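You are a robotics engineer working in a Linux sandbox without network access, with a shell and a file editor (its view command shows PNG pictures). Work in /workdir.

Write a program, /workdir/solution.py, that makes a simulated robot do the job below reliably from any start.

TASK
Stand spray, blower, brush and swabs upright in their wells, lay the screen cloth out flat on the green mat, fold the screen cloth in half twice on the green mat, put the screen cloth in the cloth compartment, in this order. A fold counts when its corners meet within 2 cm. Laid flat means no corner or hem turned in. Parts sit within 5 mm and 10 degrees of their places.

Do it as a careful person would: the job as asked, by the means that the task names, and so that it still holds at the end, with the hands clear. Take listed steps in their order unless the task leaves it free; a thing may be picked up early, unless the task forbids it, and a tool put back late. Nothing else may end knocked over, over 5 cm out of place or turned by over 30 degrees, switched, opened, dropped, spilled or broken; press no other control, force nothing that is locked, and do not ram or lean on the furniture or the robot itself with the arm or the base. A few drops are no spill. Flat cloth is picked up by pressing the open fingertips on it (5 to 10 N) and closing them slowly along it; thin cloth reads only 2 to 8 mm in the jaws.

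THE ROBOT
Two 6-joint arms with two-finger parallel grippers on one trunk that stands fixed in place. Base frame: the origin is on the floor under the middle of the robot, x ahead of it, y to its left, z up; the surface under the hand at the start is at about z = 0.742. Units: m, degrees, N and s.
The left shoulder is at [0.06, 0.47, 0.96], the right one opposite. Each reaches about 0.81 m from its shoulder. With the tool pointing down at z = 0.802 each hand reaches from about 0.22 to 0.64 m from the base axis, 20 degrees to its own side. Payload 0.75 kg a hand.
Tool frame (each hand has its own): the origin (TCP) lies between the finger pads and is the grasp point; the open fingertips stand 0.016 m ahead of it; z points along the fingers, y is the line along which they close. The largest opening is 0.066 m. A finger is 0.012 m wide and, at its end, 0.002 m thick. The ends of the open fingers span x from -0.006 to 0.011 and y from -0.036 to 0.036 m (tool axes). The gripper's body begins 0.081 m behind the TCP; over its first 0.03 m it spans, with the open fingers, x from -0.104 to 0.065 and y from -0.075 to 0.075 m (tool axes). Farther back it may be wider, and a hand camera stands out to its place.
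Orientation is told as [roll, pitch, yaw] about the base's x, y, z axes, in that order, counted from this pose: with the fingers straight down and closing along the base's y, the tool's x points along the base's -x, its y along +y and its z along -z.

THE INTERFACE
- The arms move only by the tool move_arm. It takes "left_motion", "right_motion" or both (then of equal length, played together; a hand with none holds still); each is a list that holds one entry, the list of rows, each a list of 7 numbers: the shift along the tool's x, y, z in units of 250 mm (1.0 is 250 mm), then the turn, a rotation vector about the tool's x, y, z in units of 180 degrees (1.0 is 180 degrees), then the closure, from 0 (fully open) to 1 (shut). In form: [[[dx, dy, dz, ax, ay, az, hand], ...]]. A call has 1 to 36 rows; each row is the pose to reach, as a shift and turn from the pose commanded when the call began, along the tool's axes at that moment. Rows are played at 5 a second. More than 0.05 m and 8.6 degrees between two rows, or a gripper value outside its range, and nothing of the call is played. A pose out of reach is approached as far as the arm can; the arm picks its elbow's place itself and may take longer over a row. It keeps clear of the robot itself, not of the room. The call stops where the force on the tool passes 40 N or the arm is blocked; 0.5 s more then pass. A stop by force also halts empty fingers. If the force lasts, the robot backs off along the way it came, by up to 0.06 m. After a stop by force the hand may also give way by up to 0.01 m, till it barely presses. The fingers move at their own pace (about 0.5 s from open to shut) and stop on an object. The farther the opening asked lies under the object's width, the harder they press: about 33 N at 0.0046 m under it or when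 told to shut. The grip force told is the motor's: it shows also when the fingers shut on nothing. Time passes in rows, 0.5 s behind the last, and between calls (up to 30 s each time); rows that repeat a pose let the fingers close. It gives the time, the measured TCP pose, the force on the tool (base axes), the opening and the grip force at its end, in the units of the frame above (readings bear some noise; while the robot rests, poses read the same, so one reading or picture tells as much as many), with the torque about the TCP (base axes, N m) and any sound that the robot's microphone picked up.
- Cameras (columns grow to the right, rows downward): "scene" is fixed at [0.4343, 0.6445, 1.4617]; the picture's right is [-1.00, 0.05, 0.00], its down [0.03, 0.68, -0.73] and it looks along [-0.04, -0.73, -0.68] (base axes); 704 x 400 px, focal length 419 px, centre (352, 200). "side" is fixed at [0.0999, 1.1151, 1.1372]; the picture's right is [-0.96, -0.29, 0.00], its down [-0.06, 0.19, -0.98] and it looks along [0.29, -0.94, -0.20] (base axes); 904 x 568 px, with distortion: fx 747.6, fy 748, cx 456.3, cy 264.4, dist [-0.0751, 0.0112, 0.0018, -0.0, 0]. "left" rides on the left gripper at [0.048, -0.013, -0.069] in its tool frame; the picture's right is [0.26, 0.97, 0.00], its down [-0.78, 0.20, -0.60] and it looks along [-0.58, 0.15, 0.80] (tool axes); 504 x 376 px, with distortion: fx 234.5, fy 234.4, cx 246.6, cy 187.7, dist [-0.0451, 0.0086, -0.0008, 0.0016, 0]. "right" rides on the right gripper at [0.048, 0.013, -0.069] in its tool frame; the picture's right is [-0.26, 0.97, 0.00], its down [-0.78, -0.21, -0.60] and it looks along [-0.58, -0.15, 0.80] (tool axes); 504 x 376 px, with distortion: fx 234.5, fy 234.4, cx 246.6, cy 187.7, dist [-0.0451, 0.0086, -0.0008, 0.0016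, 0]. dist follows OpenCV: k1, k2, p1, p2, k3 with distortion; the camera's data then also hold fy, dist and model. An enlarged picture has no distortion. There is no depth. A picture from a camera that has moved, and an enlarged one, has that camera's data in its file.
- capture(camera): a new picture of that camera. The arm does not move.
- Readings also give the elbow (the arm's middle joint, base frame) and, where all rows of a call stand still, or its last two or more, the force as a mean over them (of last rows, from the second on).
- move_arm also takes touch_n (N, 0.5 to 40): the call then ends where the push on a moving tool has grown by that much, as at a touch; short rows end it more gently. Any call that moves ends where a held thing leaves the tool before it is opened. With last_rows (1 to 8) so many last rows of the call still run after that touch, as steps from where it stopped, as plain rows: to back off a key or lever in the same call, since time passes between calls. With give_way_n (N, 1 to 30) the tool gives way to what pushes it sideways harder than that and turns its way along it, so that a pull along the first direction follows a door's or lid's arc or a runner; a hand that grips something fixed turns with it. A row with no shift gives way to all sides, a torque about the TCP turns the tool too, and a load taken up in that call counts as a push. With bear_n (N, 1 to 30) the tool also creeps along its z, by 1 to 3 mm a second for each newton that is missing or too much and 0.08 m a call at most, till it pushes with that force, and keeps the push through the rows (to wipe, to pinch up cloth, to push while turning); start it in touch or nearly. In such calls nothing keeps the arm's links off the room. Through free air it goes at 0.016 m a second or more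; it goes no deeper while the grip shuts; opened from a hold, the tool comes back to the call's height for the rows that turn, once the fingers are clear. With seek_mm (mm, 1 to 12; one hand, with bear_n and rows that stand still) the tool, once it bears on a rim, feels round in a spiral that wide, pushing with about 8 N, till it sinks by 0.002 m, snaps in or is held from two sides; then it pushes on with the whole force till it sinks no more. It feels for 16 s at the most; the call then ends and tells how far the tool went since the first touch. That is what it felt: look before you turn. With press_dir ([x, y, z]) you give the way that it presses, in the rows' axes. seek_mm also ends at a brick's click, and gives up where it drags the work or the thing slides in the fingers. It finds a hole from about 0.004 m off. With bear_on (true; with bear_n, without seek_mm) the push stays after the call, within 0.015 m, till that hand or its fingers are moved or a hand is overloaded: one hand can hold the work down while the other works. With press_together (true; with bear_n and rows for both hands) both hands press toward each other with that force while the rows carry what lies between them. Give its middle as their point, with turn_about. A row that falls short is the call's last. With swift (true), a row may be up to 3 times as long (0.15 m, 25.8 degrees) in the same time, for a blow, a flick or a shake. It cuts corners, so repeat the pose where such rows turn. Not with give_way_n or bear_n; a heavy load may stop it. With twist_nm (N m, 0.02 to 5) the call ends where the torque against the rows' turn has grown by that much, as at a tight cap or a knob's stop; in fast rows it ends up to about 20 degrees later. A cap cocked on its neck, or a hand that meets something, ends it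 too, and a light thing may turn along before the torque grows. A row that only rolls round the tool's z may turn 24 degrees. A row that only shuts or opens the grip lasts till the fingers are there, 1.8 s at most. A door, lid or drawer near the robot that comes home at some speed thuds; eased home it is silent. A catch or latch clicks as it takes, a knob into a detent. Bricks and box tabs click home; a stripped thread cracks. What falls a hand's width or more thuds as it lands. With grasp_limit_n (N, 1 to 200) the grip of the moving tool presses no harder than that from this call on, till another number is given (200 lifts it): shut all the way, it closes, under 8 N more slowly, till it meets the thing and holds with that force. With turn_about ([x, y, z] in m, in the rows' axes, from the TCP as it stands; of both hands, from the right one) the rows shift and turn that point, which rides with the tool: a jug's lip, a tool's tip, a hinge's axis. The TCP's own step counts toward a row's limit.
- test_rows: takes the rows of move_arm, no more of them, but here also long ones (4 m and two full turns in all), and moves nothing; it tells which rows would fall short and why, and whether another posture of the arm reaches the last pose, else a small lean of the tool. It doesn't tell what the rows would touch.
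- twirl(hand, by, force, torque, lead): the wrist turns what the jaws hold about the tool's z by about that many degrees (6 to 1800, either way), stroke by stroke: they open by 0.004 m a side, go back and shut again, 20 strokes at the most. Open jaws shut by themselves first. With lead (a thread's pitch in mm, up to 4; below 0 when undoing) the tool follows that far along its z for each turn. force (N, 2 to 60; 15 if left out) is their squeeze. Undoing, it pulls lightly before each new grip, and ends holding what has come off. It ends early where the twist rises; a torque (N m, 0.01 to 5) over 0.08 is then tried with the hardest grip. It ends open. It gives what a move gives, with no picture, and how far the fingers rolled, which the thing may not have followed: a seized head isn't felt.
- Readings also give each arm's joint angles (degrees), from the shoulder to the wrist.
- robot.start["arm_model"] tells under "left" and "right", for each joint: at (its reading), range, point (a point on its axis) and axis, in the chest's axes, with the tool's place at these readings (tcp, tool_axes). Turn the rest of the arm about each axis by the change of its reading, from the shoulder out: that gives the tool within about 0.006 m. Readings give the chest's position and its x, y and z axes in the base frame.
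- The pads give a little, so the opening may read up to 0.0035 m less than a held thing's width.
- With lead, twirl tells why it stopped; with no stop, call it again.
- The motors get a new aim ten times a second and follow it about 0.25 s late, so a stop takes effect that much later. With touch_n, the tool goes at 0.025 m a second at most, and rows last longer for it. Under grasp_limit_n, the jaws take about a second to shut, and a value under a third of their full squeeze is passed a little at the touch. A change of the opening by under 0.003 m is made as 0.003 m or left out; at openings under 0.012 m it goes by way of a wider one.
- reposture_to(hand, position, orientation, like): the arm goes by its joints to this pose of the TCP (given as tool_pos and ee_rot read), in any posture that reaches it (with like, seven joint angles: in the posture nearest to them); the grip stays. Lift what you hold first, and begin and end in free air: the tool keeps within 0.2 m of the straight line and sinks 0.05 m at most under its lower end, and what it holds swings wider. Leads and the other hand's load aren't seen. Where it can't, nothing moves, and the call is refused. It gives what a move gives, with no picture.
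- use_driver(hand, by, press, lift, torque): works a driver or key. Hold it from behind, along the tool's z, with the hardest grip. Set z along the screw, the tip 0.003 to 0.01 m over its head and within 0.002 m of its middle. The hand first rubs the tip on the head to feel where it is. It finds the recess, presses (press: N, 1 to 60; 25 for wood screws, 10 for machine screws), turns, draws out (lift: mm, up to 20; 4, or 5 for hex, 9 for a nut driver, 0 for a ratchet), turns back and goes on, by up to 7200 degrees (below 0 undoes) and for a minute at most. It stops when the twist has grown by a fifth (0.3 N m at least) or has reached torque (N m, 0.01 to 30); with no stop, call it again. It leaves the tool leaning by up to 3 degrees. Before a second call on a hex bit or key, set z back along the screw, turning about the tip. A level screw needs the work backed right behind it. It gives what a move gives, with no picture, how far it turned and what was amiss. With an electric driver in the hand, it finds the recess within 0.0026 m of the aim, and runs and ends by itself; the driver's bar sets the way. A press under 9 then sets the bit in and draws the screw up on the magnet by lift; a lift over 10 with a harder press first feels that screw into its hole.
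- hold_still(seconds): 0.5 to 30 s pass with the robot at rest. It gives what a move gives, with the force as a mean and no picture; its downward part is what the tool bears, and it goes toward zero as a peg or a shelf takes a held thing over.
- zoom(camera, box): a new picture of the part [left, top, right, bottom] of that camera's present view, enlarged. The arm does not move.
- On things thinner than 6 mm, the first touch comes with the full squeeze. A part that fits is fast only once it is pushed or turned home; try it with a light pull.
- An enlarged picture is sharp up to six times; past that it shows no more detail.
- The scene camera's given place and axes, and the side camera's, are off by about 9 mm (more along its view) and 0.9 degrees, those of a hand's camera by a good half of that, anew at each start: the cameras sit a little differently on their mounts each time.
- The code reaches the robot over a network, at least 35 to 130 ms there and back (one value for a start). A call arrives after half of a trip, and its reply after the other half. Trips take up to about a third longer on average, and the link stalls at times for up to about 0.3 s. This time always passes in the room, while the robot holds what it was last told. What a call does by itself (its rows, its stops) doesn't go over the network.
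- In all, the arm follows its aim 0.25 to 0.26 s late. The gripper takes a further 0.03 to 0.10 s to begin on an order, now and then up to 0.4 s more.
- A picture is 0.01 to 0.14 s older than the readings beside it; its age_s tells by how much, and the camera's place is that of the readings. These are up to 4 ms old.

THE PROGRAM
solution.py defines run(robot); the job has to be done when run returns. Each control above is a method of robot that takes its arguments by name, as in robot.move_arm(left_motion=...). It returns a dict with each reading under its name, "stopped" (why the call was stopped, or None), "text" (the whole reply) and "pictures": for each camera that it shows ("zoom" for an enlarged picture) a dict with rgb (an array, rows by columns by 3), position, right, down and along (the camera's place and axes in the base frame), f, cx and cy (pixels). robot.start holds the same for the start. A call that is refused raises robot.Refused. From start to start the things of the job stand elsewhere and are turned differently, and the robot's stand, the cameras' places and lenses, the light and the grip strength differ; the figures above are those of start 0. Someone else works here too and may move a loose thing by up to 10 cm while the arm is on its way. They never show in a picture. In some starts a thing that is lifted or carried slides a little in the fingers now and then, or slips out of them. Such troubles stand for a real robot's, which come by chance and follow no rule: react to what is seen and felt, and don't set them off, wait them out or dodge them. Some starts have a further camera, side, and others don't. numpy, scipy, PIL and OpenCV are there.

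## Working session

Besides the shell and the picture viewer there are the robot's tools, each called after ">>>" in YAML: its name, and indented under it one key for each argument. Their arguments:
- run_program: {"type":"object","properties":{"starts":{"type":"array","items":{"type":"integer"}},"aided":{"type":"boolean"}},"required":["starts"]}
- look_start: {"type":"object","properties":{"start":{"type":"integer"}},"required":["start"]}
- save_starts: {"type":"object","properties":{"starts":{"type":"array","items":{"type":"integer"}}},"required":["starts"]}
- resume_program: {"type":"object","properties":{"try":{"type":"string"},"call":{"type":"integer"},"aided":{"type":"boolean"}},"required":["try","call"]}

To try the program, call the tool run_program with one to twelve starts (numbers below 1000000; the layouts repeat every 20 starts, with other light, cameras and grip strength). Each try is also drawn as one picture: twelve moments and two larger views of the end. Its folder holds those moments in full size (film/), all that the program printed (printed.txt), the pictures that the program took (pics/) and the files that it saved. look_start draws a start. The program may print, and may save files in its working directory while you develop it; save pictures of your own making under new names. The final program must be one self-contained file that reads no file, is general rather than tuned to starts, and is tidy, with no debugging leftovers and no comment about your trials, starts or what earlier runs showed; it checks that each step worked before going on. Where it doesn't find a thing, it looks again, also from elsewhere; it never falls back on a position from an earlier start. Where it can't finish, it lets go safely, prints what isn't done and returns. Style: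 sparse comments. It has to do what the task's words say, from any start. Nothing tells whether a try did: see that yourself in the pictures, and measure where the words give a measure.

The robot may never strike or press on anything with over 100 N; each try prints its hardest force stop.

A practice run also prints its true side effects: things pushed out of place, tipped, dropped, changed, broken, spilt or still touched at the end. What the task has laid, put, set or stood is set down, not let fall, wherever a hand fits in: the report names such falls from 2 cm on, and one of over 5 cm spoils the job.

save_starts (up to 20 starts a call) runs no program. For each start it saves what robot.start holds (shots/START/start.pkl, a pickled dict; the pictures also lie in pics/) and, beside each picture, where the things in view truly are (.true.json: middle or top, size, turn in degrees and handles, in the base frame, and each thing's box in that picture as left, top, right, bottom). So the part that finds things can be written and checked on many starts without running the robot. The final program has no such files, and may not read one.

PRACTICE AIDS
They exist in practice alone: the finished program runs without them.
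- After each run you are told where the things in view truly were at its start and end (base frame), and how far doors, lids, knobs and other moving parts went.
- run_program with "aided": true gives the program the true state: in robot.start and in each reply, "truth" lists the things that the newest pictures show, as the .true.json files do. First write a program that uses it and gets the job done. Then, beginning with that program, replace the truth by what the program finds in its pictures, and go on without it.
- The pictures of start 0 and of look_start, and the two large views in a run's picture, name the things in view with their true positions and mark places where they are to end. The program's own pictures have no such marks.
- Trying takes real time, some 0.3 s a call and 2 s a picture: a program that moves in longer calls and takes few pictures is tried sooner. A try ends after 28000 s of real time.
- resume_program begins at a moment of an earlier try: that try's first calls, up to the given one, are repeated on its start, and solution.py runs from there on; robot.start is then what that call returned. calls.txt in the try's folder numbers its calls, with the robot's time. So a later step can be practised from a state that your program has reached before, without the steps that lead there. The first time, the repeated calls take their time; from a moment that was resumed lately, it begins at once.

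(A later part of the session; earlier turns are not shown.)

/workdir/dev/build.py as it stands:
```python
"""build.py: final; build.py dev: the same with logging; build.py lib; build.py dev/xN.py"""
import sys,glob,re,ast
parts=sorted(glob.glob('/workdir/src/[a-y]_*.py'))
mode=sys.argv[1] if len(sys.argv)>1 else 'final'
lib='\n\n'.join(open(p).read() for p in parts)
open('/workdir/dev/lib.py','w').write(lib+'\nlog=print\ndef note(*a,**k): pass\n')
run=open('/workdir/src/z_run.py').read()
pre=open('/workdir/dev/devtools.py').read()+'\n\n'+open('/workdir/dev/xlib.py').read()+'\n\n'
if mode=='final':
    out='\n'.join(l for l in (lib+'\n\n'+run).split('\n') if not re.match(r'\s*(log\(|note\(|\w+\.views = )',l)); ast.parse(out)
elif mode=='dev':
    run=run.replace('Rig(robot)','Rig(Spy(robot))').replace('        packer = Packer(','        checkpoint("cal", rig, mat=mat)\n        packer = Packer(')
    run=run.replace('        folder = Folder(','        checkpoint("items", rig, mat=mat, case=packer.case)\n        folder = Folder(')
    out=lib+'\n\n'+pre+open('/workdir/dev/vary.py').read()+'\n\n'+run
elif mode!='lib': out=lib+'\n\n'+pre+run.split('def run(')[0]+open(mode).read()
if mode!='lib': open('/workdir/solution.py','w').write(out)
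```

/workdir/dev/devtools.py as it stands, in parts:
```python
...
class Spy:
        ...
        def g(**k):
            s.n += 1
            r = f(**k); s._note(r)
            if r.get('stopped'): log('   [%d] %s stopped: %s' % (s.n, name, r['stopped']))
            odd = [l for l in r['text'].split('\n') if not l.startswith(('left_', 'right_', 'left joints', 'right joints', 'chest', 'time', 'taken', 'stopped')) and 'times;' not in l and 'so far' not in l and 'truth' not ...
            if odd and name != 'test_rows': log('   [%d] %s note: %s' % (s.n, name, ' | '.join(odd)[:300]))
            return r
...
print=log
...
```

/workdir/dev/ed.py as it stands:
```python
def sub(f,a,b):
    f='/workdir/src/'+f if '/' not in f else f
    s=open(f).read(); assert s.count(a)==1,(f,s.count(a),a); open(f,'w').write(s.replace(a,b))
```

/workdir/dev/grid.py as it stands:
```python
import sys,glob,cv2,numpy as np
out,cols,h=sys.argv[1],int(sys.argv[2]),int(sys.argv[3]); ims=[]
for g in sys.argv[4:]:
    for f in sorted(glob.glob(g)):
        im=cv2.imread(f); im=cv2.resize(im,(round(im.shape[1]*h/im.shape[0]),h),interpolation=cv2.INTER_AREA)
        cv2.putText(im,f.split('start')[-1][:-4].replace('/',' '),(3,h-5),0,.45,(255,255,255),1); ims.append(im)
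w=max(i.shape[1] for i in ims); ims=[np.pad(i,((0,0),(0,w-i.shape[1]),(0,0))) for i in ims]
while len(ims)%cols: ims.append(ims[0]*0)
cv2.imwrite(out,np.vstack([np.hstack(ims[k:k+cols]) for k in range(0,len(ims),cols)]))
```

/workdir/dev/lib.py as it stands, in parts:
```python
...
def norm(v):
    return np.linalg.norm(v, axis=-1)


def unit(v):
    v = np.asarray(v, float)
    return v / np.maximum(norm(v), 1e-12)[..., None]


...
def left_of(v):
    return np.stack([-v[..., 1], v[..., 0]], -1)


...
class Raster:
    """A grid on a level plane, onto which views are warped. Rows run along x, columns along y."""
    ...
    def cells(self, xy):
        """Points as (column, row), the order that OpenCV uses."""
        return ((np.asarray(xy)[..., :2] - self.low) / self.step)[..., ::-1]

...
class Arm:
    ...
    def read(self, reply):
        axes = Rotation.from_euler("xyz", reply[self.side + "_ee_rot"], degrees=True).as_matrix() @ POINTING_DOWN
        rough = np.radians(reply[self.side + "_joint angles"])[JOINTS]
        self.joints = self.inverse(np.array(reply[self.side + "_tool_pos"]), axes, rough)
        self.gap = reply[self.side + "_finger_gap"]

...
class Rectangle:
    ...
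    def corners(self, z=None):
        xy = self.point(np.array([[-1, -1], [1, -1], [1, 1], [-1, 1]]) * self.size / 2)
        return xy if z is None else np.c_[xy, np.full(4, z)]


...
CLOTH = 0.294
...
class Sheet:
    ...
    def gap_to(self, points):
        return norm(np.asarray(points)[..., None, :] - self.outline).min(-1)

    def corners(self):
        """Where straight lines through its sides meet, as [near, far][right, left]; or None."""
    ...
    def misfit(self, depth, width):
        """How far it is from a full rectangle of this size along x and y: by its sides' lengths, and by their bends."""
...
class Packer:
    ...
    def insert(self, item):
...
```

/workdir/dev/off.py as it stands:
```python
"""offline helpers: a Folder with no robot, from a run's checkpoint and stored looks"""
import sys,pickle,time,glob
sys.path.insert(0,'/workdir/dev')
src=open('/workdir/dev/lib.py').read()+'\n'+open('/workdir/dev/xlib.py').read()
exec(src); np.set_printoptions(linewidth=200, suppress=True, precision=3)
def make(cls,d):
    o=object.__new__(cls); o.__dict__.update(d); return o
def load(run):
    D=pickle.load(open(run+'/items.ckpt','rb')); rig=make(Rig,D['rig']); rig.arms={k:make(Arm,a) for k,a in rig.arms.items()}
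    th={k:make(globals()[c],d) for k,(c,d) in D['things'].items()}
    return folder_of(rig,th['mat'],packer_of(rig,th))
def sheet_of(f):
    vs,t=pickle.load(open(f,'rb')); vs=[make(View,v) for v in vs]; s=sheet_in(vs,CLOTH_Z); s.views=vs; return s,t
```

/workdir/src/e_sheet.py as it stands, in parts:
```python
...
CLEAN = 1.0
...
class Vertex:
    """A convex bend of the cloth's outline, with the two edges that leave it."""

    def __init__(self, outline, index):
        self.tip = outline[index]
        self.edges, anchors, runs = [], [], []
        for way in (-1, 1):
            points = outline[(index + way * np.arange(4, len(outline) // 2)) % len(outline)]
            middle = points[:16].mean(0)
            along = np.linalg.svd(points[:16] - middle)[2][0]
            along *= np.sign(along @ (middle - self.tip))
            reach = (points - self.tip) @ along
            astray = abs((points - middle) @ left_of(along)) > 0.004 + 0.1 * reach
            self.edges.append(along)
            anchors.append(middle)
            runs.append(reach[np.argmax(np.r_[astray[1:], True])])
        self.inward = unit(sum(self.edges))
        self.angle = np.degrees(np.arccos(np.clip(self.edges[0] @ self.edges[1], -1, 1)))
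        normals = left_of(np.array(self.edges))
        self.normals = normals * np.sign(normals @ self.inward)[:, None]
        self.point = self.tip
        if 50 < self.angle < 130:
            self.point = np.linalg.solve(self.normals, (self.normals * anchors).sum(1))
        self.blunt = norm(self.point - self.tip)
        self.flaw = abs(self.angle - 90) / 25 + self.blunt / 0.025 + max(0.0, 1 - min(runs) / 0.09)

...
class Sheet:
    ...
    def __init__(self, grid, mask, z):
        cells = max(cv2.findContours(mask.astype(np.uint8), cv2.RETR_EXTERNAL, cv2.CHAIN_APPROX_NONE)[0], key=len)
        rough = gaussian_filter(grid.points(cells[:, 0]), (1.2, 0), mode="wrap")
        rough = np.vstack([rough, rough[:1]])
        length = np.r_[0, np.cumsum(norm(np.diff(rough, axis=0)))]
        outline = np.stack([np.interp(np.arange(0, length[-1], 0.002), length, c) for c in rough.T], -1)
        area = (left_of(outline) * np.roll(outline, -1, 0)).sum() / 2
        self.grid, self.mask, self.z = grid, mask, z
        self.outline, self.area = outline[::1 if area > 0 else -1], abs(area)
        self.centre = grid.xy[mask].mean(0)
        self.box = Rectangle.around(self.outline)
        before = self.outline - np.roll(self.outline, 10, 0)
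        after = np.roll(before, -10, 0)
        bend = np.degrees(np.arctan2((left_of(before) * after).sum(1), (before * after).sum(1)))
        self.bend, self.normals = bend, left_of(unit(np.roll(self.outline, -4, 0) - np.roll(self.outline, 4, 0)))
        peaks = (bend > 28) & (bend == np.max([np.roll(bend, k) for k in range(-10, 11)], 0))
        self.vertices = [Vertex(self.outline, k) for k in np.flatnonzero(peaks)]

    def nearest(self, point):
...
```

```bash
cd /workdir; python3 dev/sm.py runs/120_* | cut -c1-250; python3 dev/grid.py tmp/g.png 6 270 runs/120_start114/n*_look.png
```

```text
tart108 .2 D p2 .31 D p3.2 .35 D p2 .38 W361 p2 .5 p2/2 .7 p2/2 .78 p2/2 .78 p2/2 
   n50 c412 .98 F[2,1,2,-4]z[5,1,3,1] m4,6 p2/2 
   n52 c440 .51 STRIP 6,14 S4.0@26 p1 
   n58 c474 .26 PK21 [[6,1,19],[-9,2,3],[-4,3,6],[6,-5,8]] S10.3@23 
   n65 c493 .26 PK20 [[7,-5,19],[-9,4,8],[-6,7,11],[8,-7,8]] p2 The kit is packed.
tart109 .23 D p2 .33 D p3.1 .43 D p2 .37 D p3.3 .42 D p3 .4 D p2 .35 D p2 .37 D p2 .33 W366 p3.3 .37 .37 D p2 .42 D p2 .51 D p2 .4 W329 p2 .44 p2/2 .61 p3/2 .66 D p3 .4 W305 .42 D p2 .38 D p2 .5 W356 p2 .56 .56 p2/2 Stopped: the cloth cou
tart110 .2 D p5.8 .33 D p0 p7.1 .53 W350 p2 .59 p2/2 
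   n43 c312 .99 F[-1,0,1,0]z[1,4,3,1] m9,5 p2/2 
   n45 c338 .51 STRIP 6,7 S6.1@25 
   n48 c358 .27 PK19 [[-1,3,11],[-6,-7,1],[-1,-4,2],[6,7,6]] S10.0@21 
   n55 c377 .27 PK20 [[6,-12,11],[-6,3,3],[-1,5,5],[2,5,10]] The kit is packed.
tart111 .27 D p3 .4 W378 p2 .6 p2/2 
   n42 c291 .98 F[0,2,-1,-2]z[3,2,2,1] m10,5 p2/2 
   n44 c318 .51 STRIP 5,7 S4.0@26 p2 
   n50 c355 .25 PK16 [[5,7,10],[-7,-1,1],[-3,1,3],[3,-6,6]] S10.0@23 
   n57 c377 .27 PK18 [[5,-4,14],[-6,5,3],[-4,7,7],[6,-7,9]] p2 The kit is packed.
tart112 .2 D p2 .41 D LOST:pinch>approach .41 D p2 .42 W356 p2 .65 p2/2 
   n47 c332 .91 F[1,-64,-32,-5]z[1,1,5,7] 
   n48 c347 .98 F[-3,-28,-28,-4]z[1,1,4,7] m7,20 p2/2 
   n50 c377 .99 F[0,-3,-16,-3]z[1,1,4,7] m5,15 FORCE FORCE 
   n51 c393 .99 F[-1,-15,-14,-2]z[1,1,4,7] m9,11 p2/2 
   n53 c419 .52 STRIP 5,14 S2.8@25 p2 
   n59 c454 .25 PK19 [[1,4,1],[-6,-11,2],[7,1,10],[-2,5,13]] S10.9@22 
   n66 c477 .26 PK18 [[5,10,3],[-6,-4,4],[5,-1,10],[-4,-3,14]] The kit is packed.
tart113 .21 D p3.1 .3 D p0 p0 p2 .49 D p2 .44 W359 p2 .59 p2/2 
   n47 c362 .88 F[-16,-59,-28,-17]z[1,11,9,11] p2/2 .77 p2/2 
   n51 c420 1.0 F[-14,-12,1,-3]z[14,1,1,1] m9,7 p2/2 
   n53 c448 .51 STRIP 7,9 S2.4@25 p2 
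   n59 c482 .26 PK27 [[3,7,11],[-13,-11,12],[5,6,1],[4,-2,2]] S6.8@23 
   n66 c501 .26 PK26 [[1,6,12],[-6,-16,13],[3,7,3],[2,2,4]] p2 The kit is packed.
tart114 .23 D p2 .35 D p7.2 .41 W318 p2 .31 .31 D p2 .47 W347 p10.6 .64 p2/2 .76 p2/2 .84 p2/2 .85 D p2 .38 D p2 .42 D p3.1 .3 D p2 .34 W351 p2 .29 .29 D p9.8 .32 D p3 .36 D p2 .35 W359 p2 .38 .38 D p2 .51 W346 p2 .54 p2/2 .84 p3/0 p2 .71 p2/2 .84 p3
tart115 .2 D p8.6 .33 D p1 .45 W348 p2 .57 p2/2 .83 
   n53 c378 .98 F[1,-14,1,3]z[1,7,1,1] m19,5 p2/2 
   n55 c412 .99 F[0,-4,0,2]z[1,8,2,1] m11,4 p3/2 
   n57 c441 .52 STRIP 6,11 S2.6@25 p2 
   n63 c477 .26 PK15 [[3,7,4],[0,-2,3],[0,3,1],[-2,-7,8]] S9.9@23 
   n70 c497 .26 PK21 [[1,6,7],[-2,3,5],[0,5,3],[1,-15,11]] p2 The kit is packed.
tart116 .26 D p2 .32 D p2 .44 W358 p2 .44 p2/2 .63 p2/2 .85 p2/2 .78 p2/2 
   n50 c426 .96 F[-11,-1,-3,-4]z[1,1,2,1] m20,10 
   n51 c444 .98 F[-2,1,-12,1]z[1,1,2,1] m15,6 p2/2 
   n53 c475 .96 F[2,-26,-1,0]z[1,1,1,1] 
   n54 c493 .98 F[2,-3,-11,0]z[1,1,2,1] m19,5 p2/2 
   n56 c527 .99 F[0,0,-3,0]z[1,1,1,1] m8,4 p2/2 
   n58 c554 .52 STRIP 4,5 S2.5@22 p2 
   n64 c593 .27 PK10 [[-5,1,2],[-1,-1,2],[5,-2,5],[-1,3,5]] S7.0@22 
   n71 c614 .26 PK19 [[-6,5,4],[-3,5,5],[5,2,8],[4,-11,7]] The kit is packed.
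tart117 .18 D p4.0 .33 D p2 .42 W346 p2 .54 p2/2 
   n43 c309 1.0 F[4,1,3,3]z[4,1,1,1] m2,6 p2/2 
   n45 c334 .52 STRIP 2,6 S7.7@24 .34 D p2 .42 W339 p2 .63 p2/2 .84 p2/2 
   n55 c454 1.0 F[1,2,3,-5]z[5,1,1,8] m5,4 p2/2 
   n57 c479 .52 STRIP 5,9 S3.2@24 p2 
   n63 c513 .26 PK15 [[-8,1,10],[-2,3,2],[2,-3,3],[7,-1,5]] S10.1@22 
   n70 c532 .26 PK15 [[-2,-6,14],[-3,7,5],[-2,4,6],[8,-4,7]] p2 The kit is packed.
tart118 .21 D p2 .36 D p2 .41 W358 p2 .62 p2/2 
   n43 c308 .92 F[-3,-1,-48,-1]z[1,11,8,1] p2/2 
   n45 c334 .87 F[-112,-11,-9,-4]z[1,11,1,15] p2/2 .85 p2/2 
   n49 c392 .98 F[0,-2,-6,-3]z[1,13,6,1] m5,7 p2/2 
   n51 c417 .5 STRIP 7,11 S3.2@25 FORCE LOST:fold_second>carry .45 D p2 FORCE LOST:draw_out>carry .37 D p0 p3 FORCE LOST:draw_out>carry .38 D p2 FORCE LOST:draw_out>carry .33 D p2 FORCE LOST:draw_out>carry .26 D p2 FORCE LOST:draw_out>carry .27 D p5.
tart119 LOST:bring>take LOST:bring>take LOST:bring>take LOST:bring>take LOST:bring>take LOST:bring>take LOST:bring>take LOST:bring>take LOST:bring>take LOST:bring>take LOST:bring>take LOST:bring>take Stopped: the spray cou
```

View /workdir/tmp/g.png

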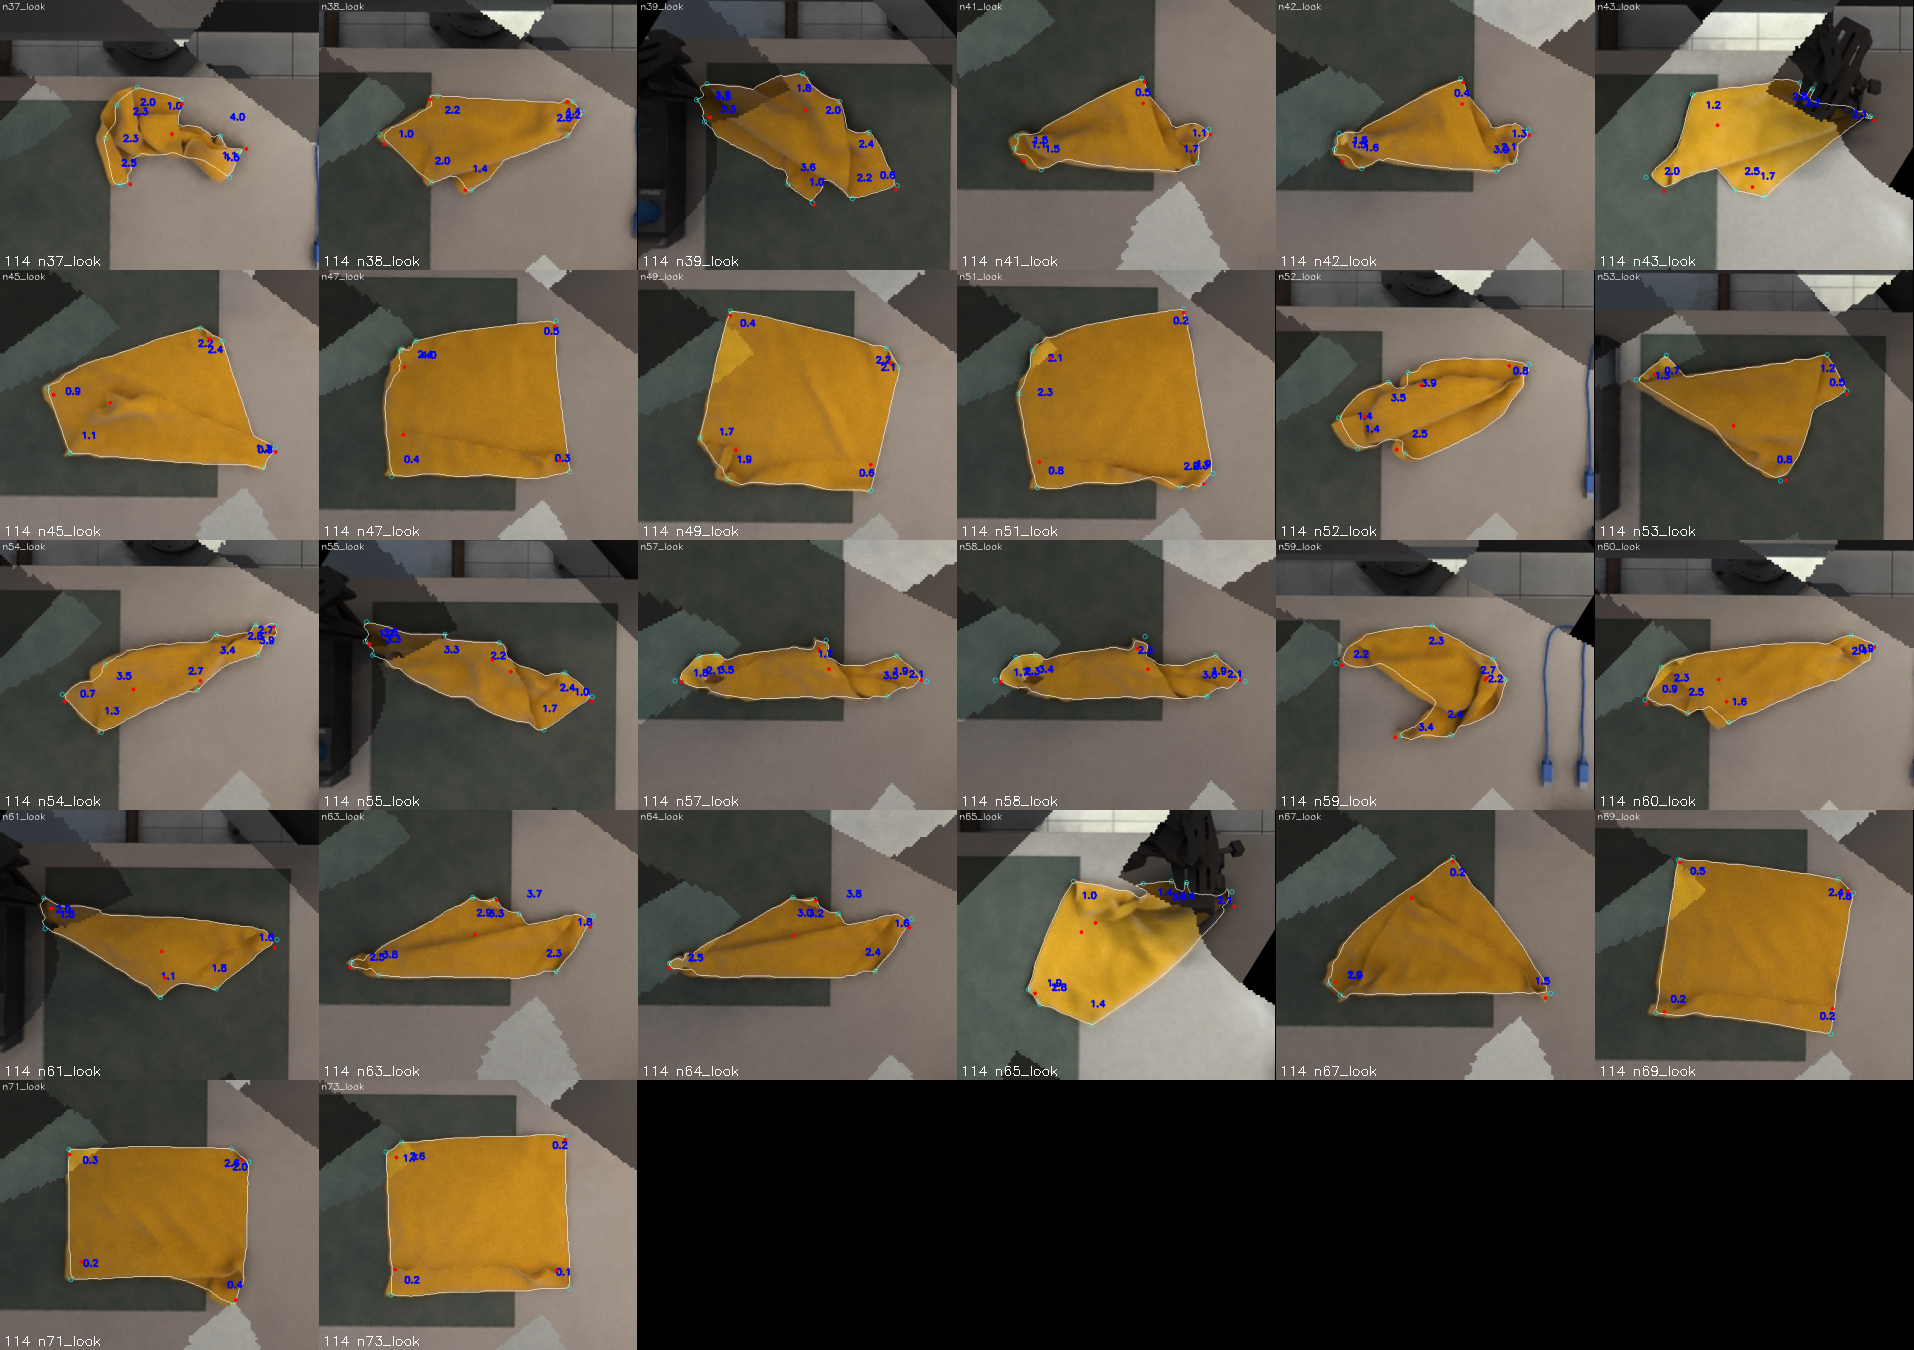

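```bash
cd /workdir; cat > /tmp/ears.py <<'E'
exec(open('/workdir/dev/off.py').read())
import re
rows=[]
for f in sorted(glob.glob('runs/08[23]_*/n*_look.pkl')+glob.glob('runs/120_*/n*_look.pkl')+glob.glob('runs/078_*/n*_look.pkl')):
    t=pickle.load(open(f,'rb'))[1]
    if t.get('lies_open',0)<.8: continue
    s,t=sheet_of(f); c=s.corners()
    if c is None: continue
    tc=np.array(t['own_corners']); out=[]
    for v in c.reshape(4,2):
        k=norm(tc[:,:2]-v).argmin(); inward=unit(s.centre-v)
        out.append((k,s.gap_to(v),(tc[k,:2]-v)@inward,tc[k,2]-.742))
    out.sort()
    m=s.misfit(CLOTH,CLOTH)
    print(f[5:-9],'%.2f'%t['lies_open'],'m%2.0f,%2.0f'%(m[0]*1e3,m[1]*1e3),' '.join('%d:g%2.0f in%3.0f z%2.0f%s'%(k,g*1e3,i*1e3,z*1e3,'*' if z>.006 or (.01<g<.03) else ' ') for k,g,i,z in out))
E
python3 /tmp/ears.py > /tmp/ears.txt; wc -l /tmp/ears.txt; grep '\*' /tmp/ears.txt | grep "^120\|^083\|^082" | cut -c1-130
```

```text
122 /tmp/ears.txt
082_start85/n45 0.99 m 8, 6 0:g 1 in -1 z 1  1:g 1 in -2 z 1  2:g 5 in  5 z 8* 3:g 6 in 15 z25*
082_start86/n44 0.83 m53, 5 0:g 3 in  4 z 4  1:g 5 in  1 z 8* 2:g 5 in 34 z 5  3:g 2 in 27 z 5 
082_start86/n46 1.00 m 5, 5 0:g 1 in  2 z 4  1:g 2 in  1 z 4  2:g 5 in -2 z 1  3:g 5 in  6 z11*
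082_start87/n42 0.83 m56,11 0:g 5 in 45 z 1  1:g 7 in  7 z36* 2:g 8 in  4 z 1  3:g 4 in  6 z 6*
082_start87/n44 1.00 m 7, 8 0:g 5 in  5 z 1  1:g 8 in  4 z 3  2:g 1 in -2 z 1  3:g 1 in  4 z 8*
082_start88/n44 0.91 m20,32 0:g11 in  9 z 2* 1:g21 in 28 z-1* 2:g15 in 11 z-1* 3:g32 in 80 z 5 
082_start88/n46 0.82 m57,19 0:g 4 in 46 z 6* 1:g16 in 15 z 7* 2:g15 in 11 z-1* 3:g 6 in  5 z 4 
082_start88/n48 0.92 m43, 6 0:g 5 in  3 z 1  1:g 4 in  5 z12* 2:g 1 in -4 z 1  3:g 6 in  7 z 3 
082_start88/n49 1.00 m 8, 4 0:g 4 in  1 z 2  1:g 4 in  5 z10* 2:g 4 in  2 z 1  3:g 1 in -0 z 4 
082_start89/n45 0.97 m15,14 0:g 3 in  4 z 8* 1:g 1 in -4 z 1  2:g 6 in  2 z 1  3:g 3 in  0 z 1 
082_start89/n47 0.89 m53,10 0:g 7 in  9 z10* 1:g 2 in  1 z-1  2:g10 in  4 z-1  3:g 1 in 19 z 1 
082_start89/n49 0.96 m19,15 0:g 1 in -1 z 7* 1:g 4 in  4 z 1  2:g 8 in  4 z 1  3:g13 in 21 z 1*
082_start89/n50 0.98 m 5, 9 0:g 3 in  6 z 7* 1:g 4 in  4 z 1  2:g 5 in  1 z 2  3:g 9 in 21 z 1 
082_start90/n43 0.82 m72,35 0:g 8 in  6 z 7* 1:g35 in119 z 1  2:g12 in 11 z-1* 3:g 7 in  3 z 3 
082_start90/n46 0.98 m13,11 0:g 4 in  2 z 6* 1:g 4 in  3 z 1  2:g 2 in -4 z 1  3:g 4 in  0 z 3 
082_start90/n48 0.99 m 9, 5 0:g 3 in  0 z 6* 1:g 2 in  2 z 2  2:g 3 in  3 z 1  3:g 2 in  1 z 3 
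082_start91/n46 1.00 m10, 5 0:g 3 in  3 z 1  1:g 4 in  8 z14* 2:g 4 in  2 z 3  3:g 3 in  2 z 1 
082_start92/n45 0.92 m30,26 0:g 8 in 13 z 3  1:g 3 in  4 z 1  2:g16 in  3 z 1* 3:g26 in 69 z 1*
082_start94/n44 0.91 m54, 9 0:g 5 in -3 z 3  1:g 9 in  8 z10* 2:g 6 in 11 z 1  3:g 1 in  4 z 9*
082_start94/n45 0.98 m13,11 0:g 1 in -7 z 2  1:g 9 in 10 z10* 2:g 1 in  7 z 1  3:g11 in 12 z 9*
082_start94/n47 0.93 m53,10 0:g 3 in -4 z 1  1:g10 in  9 z10* 2:g 7 in 13 z 1  3:g 0 in  3 z 8*
082_start94/n48 0.98 m10, 9 0:g 4 in -7 z 2  1:g 9 in 10 z10* 2:g 2 in  8 z 1  3:g 8 in 10 z 9*
082_start95/n44 0.86 m44,14 0:g 0 in -5 z 2  1:g 2 in  1 z 6* 2:g 7 in  2 z 1  3:g 6 in  5 z 2 
082_start95/n45 0.98 m12, 6 0:g 4 in  5 z 4  1:g 2 in  0 z 7* 2:g 6 in  0 z 1  3:g 5 in  4 z 3 
083_start100/n48 0.81 m64,15 0:g15 in 44 z 5* 1:g 2 in 21 z 0  2:g 4 in  8 z 1  3:g 1 in -0 z 3 
083_start100/n50 1.00 m 6, 7 0:g 5 in -0 z 1  1:g 7 in 13 z22* 2:g 2 in  4 z 3  3:g 2 in  2 z 2 
083_start101/n59 0.84 m64,27 0:g 6 in  2 z 2  1:g27 in 50 z 8* 2:g 4 in 39 z 2  3:g24 in 30 z30*
083_start101/n61 0.84 m59,13 0:g 6 in 40 z 6* 1:g12 in 19 z 5* 2:g 9 in  3 z-1  3:g13 in 35 z-1*
083_start101/n65 0.80 m88,21 0:g 1 in 40 z 2  1:g18 in 31 z 6* 2:g 6 in  0 z 1  3:g21 in 20 z-1*
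083_start102/n46 0.98 m11, 6 0:g 1 in  0 z 5  1:g 0 in 12 z12* 2:g 2 in  2 z 4  3:g 6 in  1 z 1 
083_start102/n67 0.87 m75,23 0:g 6 in  3 z-1  1:g 4 in 23 z 1  2:g19 in 14 z 1* 3:g23 in 33 z 1*
083_start102/n69 0.85 m49, 9 0:g 1 in 29 z 4  1:g 9 in  8 z-1  2:g 5 in  7 z 9* 3:g 5 in 32 z 2 
083_start102/n71 0.95 m24,19 0:g 3 in -2 z 1  1:g 2 in  2 z 1  2:g 3 in -4 z 1  3:g10 in 21 z21*
083_start103/n45 0.89 m48,17 0:g 2 in -3 z-1  1:g 6 in  3 z 1  2:g16 in 32 z18* 3:g17 in 56 z 7*
083_start103/n47 0.92 m48,10 0:g 2 in -8 z 1  1:g 5 in  5 z 1  2:g 8 in 18 z19* 3:g10 in  7 z-1 
083_start103/n48 1.00 m 4, 7 0:g 4 in -2 z 1  1:g 1 in -1 z 1  2:g 1 in 19 z19* 3:g 7 in  5 z 1 
083_start103/n59 0.85 m56, 8 0:g 3 in 38 z 3  1:g 8 in 38 z 6* 2:g 5 in  1 z 1  3:g 5 in -2 z 3 
083_start103/n61 1.00 m 6,13 0:g 4 in  3 z 1  1:g13 in 29 z28* 2:g 3 in -1 z 1  3:g 0 in -3 z 4 
083_start104/n51 0.83 m64,11 0:g11 in 10 z-1* 1:g10 in  7 z 9* 2:g 9 in 22 z15* 3:g 4 in 64 z14*
083_start104/n55 0.81 m61,28 0:g12 in 53 z 1* 1:g28 in 77 z13* 2:g11 in  8 z 1* 3:g 3 in  1 z 8*
083_start105/n43 0.92 m26,34 0:g 1 in -2 z 5  1:g 4 in  1 z 1  2:g 7 in  5 z 1  3:g15 in 11 z 9*
083_start105/n45 0.87 m45, 7 0:g 5 in  2 z 6* 1:g 2 in 17 z 1  2:g 1 in 14 z 0  3:g 7 in  5 z11*
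083_start105/n47 0.98 m 4, 6 0:g 1 in  1 z 6* 1:g 5 in  2 z 1  2:g 6 in  3 z 1  3:g 1 in -0 z 5 
083_start106/n46 0.85 m48,13 0:g 1 in 26 z 6* 1:g 6 in  2 z 1  2:g 2 in  4 z 0  3:g 5 in 15 z31*
083_start107/n43 0.86 m61,14 0:g 7 in  4 z 1  1:g14 in 27 z-1* 2:g 1 in 46 z 2  3:g 2 in  9 z26*
083_start107/n45 0.86 m53,10 0:g 3 in 39 z 3  1:g 1 in 17 z10* 2:g 6 in  5 z-1  3:g10 in  5 z 1 
083_start107/n47 1.00 m 8,11 0:g 7 in  1 z 1  1:g11 in 17 z13* 2:g 0 in  1 z 1  3:g 6 in  4 z 1 
083_start107/n48 1.00 m 6,11 0:g 5 in -1 z 1  1:g11 in 18 z13* 2:g 1 in  1 z 1  3:g 8 in  4 z 1 
083_start96/n47 0.98 m11, 4 0:g 2 in  1 z 7* 1:g 1 in  3 z 1  2:g 4 in  1 z 1  3:g 2 in -1 z 4 
083_start97/n42 0.86 m79,20 0:g 5 in -3 z 1  1:g 5 in  4 z14* 2:g 3 in 23 z 1  3:g 6 in  6 z-1 
083_start97/n62 0.86 m51,13 0:g 1 in  8 z26* 1:g13 in 15 z 9* 2:g 2 in -6 z 2  3:g 1 in 33 z 5 
083_start97/n64 0.85 m56,22 0:g 8 in  6 z-1  1:g22 in 54 z 5* 2:g 1 in 29 z 3  3:g 5 in -2 z 1 
083_start97/n66 0.98 m19,11 0:g 2 in -5 z 1  1:g11 in 27 z 1* 2:g 7 in  5 z 1  3:g 4 in -3 z 1 
083_start98/n44 0.84 m53,15 0:g 3 in  2 z 1  1:g 4 in 17 z43* 2:g 1 in 30 z 4  3:g 8 in 15 z11*
083_start98/n46 0.88 m44, 9 0:g 0 in -3 z 1  1:g 3 in -6 z 8* 2:g 6 in  4 z 1  3:g 1 in  9 z 9*
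083_start98/n47 1.00 m 5, 6 0:g 2 in  1 z 1  1:g 1 in -7 z 8* 2:g 4 in  2 z 1  3:g 6 in 12 z10*
083_start99/n48 0.97 m12,14 0:g 1 in  4 z 4  1:g 1 in  7 z17* 2:g14 in 10 z 1* 3:g 5 in  4 z10*
083_start99/n49 0.99 m 6, 7 0:g 1 in  5 z 4  1:g 3 in  7 z17* 2:g 7 in -1 z 1  3:g 4 in  4 z 9*
120_start112/n47 0.91 m48,20 0:g 0 in  4 z 1  1:g20 in 37 z 1* 2:g 5 in -3 z 5  3:g 1 in  7 z 7*
120_start112/n48 0.98 m 7,20 0:g 2 in  7 z 1  1:g20 in 38 z 1* 2:g 4 in -2 z 4  3:g 3 in  4 z 7*
120_start112/n50 0.99 m 5,15 0:g 3 in  7 z 1  1:g15 in 14 z 1* 2:g 5 in -2 z 4  3:g 1 in  4 z 7*
120_start112/n51 0.99 m 9,11 0:g 1 in  5 z 1  1:g11 in 18 z 1* 2:g 4 in -1 z 4  3:g 1 in  4 z 7*
120_start113/n47 0.88 m46,25 0:g 1 in  2 z 1  1:g 5 in 12 z11* 2:g 6 in  4 z 9* 3:g25 in 26 z11*
120_start113/n51 1.00 m 9, 7 0:g 7 in 13 z14* 1:g 4 in  1 z 1  2:g 1 in -2 z 1  3:g 7 in 11 z 1 
120_start114/n49 0.84 m56,31 0:g 7 in 35 z 1  1:g31 in 70 z 2  2:g11 in 17 z 1* 3:g22 in 31 z16*
120_start114/n51 0.85 m80,27 0:g11 in 13 z 0* 1:g27 in 58 z 6* 2:g 1 in 23 z 3  3:g16 in 15 z-1*
120_start114/n69 0.84 m49,17 0:g 1 in 25 z 6* 1:g 0 in  9 z 6* 2:g 5 in  9 z 1  3:g17 in 19 z18*
120_start114/n73 0.84 m48,15 0:g 4 in  6 z 3  1:g15 in 29 z 1* 2:g 2 in 32 z 3  3:g 3 in 35 z22*
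120_start115/n52 0.83 m48, 8 0:g 2 in -2 z 1  1:g 3 in -2 z 7* 2:g 2 in -1 z 1  3:g 4 in  7 z 1 
120_start115/n53 0.98 m19, 5 0:g 1 in -3 z 1  1:g 3 in -2 z 7* 2:g 3 in  1 z 1  3:g 3 in  6 z 1 
120_start115/n55 0.99 m11, 4 0:g 2 in -1 z 1  1:g 3 in -1 z 8* 2:g 1 in -1 z 2  3:g 2 in  4 z 1 
120_start116/n46 0.85 m64,23 0:g 8 in  4 z-1  1:g 3 in 36 z 3  2:g15 in 13 z 1* 3:g23 in 41 z 1*
120_start117/n53 0.84 m53, 7 0:g 3 in -4 z 5  1:g 3 in  4 z-1  2:g 7 in 49 z 2  3:g 1 in 22 z14*
120_start117/n55 1.00 m 5, 4 0:g 1 in -6 z 5  1:g 4 in  3 z 1  2:g 4 in  7 z 1  3:g 3 in  2 z 8*
120_start118/n43 0.92 m42,23 0:g 7 in 11 z 1  1:g 3 in  9 z11* 2:g 6 in -3 z 8* 3:g 5 in -0 z 1 
120_start118/n45 0.87 m144,80 0:g 2 in  6 z 1  1:g17 in 15 z11* 2:g 5 in  6 z 1  3:g19 in 26 z15*
120_start118/n47 0.85 m48, 9 0:g 4 in 11 z-1  1:g 9 in 10 z13* 2:g 1 in 24 z 3  3:g 3 in 30 z16*
120_start118/n49 0.98 m 5, 7 0:g 1 in  6 z 1  1:g 2 in 10 z13* 2:g 2 in -6 z 6* 3:g 7 in  4 z 1 
```

```bash
cd /workdir; cp -r src bak/src_0140; cat dev/ed.py; cat > /tmp/e.py <<'E'
import sys; sys.path.insert(0,'/workdir/dev')
from ed import sub
import os; os.chdir('/workdir')
f='src/e_sheet.py'
sub(f,'''    """A convex bend of the cloth's outline, with the two edges that leave it."""

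    def __init__(self, outline, index):''','''    """A convex bend of the cloth's outline, with the two edges that leave it. Their first few points are skipped."""

    def __init__(self, outline, index, skip=4):''')
sub(f,"np.arange(4, len(outline) // 2)","np.arange(skip, len(outline) // 2)")
sub(f,"self.blunt / 0.025 +","self.blunt / (0.02 + 0.00125 * skip) +")
sub(f,'''        before = self.outline - np.roll(self.outline, 10, 0)
        after = np.roll(before, -10, 0)
        bend = np.degrees(np.arctan2((left_of(before) * after).sum(1), (before * after).sum(1)))
        self.bend, self.normals = bend, left_of(unit(np.roll(self.outline, -4, 0) - np.roll(self.outline, 4, 0)))
        peaks = (bend > 28) & (bend == np.max([np.roll(bend, k) for k in range(-10, 11)], 0))
        self.vertices = [Vertex(self.outline, k) for k in np.flatnonzero(peaks)]
''','''        self.normals = left_of(unit(np.roll(self.outline, -4, 0) - np.roll(self.outline, 4, 0)))
        self.bend, peaks = self.bends(10, 28)
        self.vertices = [Vertex(self.outline, k) for k in peaks]
        for k in self.bends(30, 55)[1] if self.area > 0.6 * CLOTH ** 2 else ():
            blunt = Vertex(self.outline, k, 14)
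            others = [v for v in self.vertices if norm(v.tip - blunt.tip) > 0.035]
            if blunt.flaw < CLEAN and all(v in others or v.flaw >= CLEAN for v in self.vertices):
                self.vertices = others + [blunt]

    def bends(self, reach, least):
        """How much the outline turns within so many points of each, and where it does so most."""
        before = self.outline - np.roll(self.outline, reach, 0)
        after = np.roll(before, -reach, 0)
        bend = np.degrees(np.arctan2((left_of(before) * after).sum(1), (before * after).sum(1)))
        return bend, np.flatnonzero((bend > least) & (bend == np.max([np.roll(bend, k) for k in range(-reach, reach + 1)], 0)))
''')
sub(f,'''    def __init__(self, outline, index, skip=4):
        self.tip = outline[index]''','''    def __init__(self, outline, index, skip=4):
        self.tip, self.skip = outline[index], skip''')
E
python3 /tmp/e.py; python3 dev/build.py lib; cat > /tmp/bl.py <<'E'
exec(open('/workdir/dev/off.py').read())
n=0;ims=[]
for f in sorted(glob.glob('runs/08[23]_*/n*_look.pkl')+glob.glob('runs/120_*/n*_look.pkl')):
    t=pickle.load(open(f,'rb'))[1]
    if t.get('lies_open',0)<.58: continue
    s,t=sheet_of(f); tc=np.array(t['own_corners']); n+=1
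    b=[v for v in s.vertices if v.skip>4]
    if b:
        print(f[5:-9],'%.2f'%(s.area/CLOTH**2),[('flaw %.2f blunt %.0f angle %.0f true %.0f'%(v.flaw,v.blunt*1e3,v.angle,1e3*norm(tc[:,:2]-v.point).min())) for v in b])
        im=cv2.imread(f[:-3]+'png'); g=Raster(s.centre-[.22,.26],s.centre+[.22,.26],.001)
        for v in b: cv2.circle(im,tuple(g.cells(v.point).round().astype(int).tolist()),9,(0,0,255),2)
        cv2.putText(im,f[5:-9],(3,430),0,.7,(255,255,255),2); ims.append(cv2.resize(im,(286,242),interpolation=cv2.INTER_AREA))
print(n,len(ims))
while len(ims)%6: ims.append(ims[0]*0)
cv2.imwrite('tmp/g.png',np.vstack([np.hstack(ims[k:k+6]) for k in range(0,len(ims),6)]))
E
python3 /tmp/bl.py
```

```text
def sub(f,a,b):
    f='/workdir/src/'+f if '/' not in f else f
    s=open(f).read(); assert s.count(a)==1,(f,s.count(a),a); open(f,'w').write(s.replace(a,b))
082_start84/n42 0.75 ['flaw 0.90 blunt 10 angle 98 true 15']
082_start86/n44 0.84 ['flaw 0.25 blunt 4 angle 87 true 31']
082_start87/n42 0.84 ['flaw 0.88 blunt 17 angle 101 true 14']
082_start89/n49 0.99 ['flaw 0.59 blunt 17 angle 87 true 23']
082_start89/n50 1.00 ['flaw 0.73 blunt 16 angle 83 true 27']
082_start92/n45 0.94 ['flaw 0.81 blunt 9 angle 104 true 59']
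083_start100/n48 0.82 ['flaw 0.96 blunt 3 angle 112 true 43']
083_start101/n42 0.66 ['flaw 0.76 blunt 11 angle 102 true 17']
083_start101/n43 0.65 ['flaw 0.76 blunt 10 angle 103 true 16']
083_start101/n50 0.68 ['flaw 0.84 blunt 7 angle 106 true 26']
083_start101/n57 0.72 ['flaw 0.93 blunt 9 angle 108 true 18']
083_start101/n61 0.85 ['flaw 0.93 blunt 5 angle 110 true 11']
083_start101/n65 0.81 ['flaw 0.50 blunt 14 angle 93 true 61', 'flaw 0.43 blunt 15 angle 91 true 14']
083_start102/n67 0.88 ['flaw 0.99 blunt 13 angle 106 true 24', 'flaw 0.59 blunt 8 angle 99 true 45']
083_start102/n71 0.97 ['flaw 0.47 blunt 12 angle 86 true 23']
083_start103/n40 0.69 ['flaw 0.53 blunt 16 angle 93 true 21']
083_start103/n59 0.87 ['flaw 0.81 blunt 14 angle 79 true 46']
083_start103/n61 1.02 ['flaw 0.61 blunt 10 angle 99 true 24']
083_start104/n55 0.81 ['flaw 0.72 blunt 4 angle 82 true 5']
083_start106/n46 0.85 ['flaw 0.69 blunt 17 angle 96 true 12']
083_start107/n43 0.88 ['flaw 0.44 blunt 13 angle 92 true 24']
083_start107/n47 1.00 ['flaw 0.48 blunt 13 angle 87 true 19']
083_start97/n42 0.87 ['flaw 0.80 blunt 5 angle 74 true 8']
083_start97/n62 0.87 ['flaw 0.42 blunt 12 angle 92 true 13']
083_start97/n66 0.98 ['flaw 0.75 blunt 18 angle 84 true 30', 'flaw 0.73 blunt 6 angle 76 true 5']
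083_start99/n48 0.99 ['flaw 0.77 blunt 15 angle 83 true 18']
120_start108/n44 0.70 ['flaw 0.80 blunt 13 angle 102 true 22']
120_start108/n46 0.79 ['flaw 0.46 blunt 12 angle 94 true 63']
120_start109/n61 0.62 ['flaw 0.94 blunt 15 angle 95 true 35']
120_start109/n63 0.66 ['flaw 0.76 blunt 21 angle 95 true 18']
120_start112/n47 0.93 ['flaw 0.73 blunt 24 angle 88 true 41']
120_start112/n50 1.01 ['flaw 0.43 blunt 16 angle 90 true 16']
120_start112/n51 1.01 ['flaw 0.58 blunt 16 angle 86 true 23']
120_start113/n47 0.89 ['flaw 0.43 blunt 15 angle 91 true 15']
120_start113/n49 0.79 ['flaw 0.30 blunt 10 angle 91 true 86']
120_start114/n45 0.65 ['flaw 0.68 blunt 19 angle 94 true 28']
120_start114/n49 0.85 ['flaw 0.82 blunt 23 angle 85 true 31']
120_start114/n69 0.84 ['flaw 0.49 blunt 15 angle 92 true 17']
120_start114/n71 0.73 ['flaw 0.55 blunt 17 angle 92 true 19']
120_start114/n73 0.84 ['flaw 0.45 blunt 15 angle 89 true 30']
120_start117/n51 0.65 ['flaw 0.91 blunt 7 angle 100 true 12']
120_start118/n43 0.95 ['flaw 0.99 blunt 22 angle 87 true 12']
120_start118/n45 0.90 ['flaw 0.58 blunt 13 angle 96 true 21']
141 43
```

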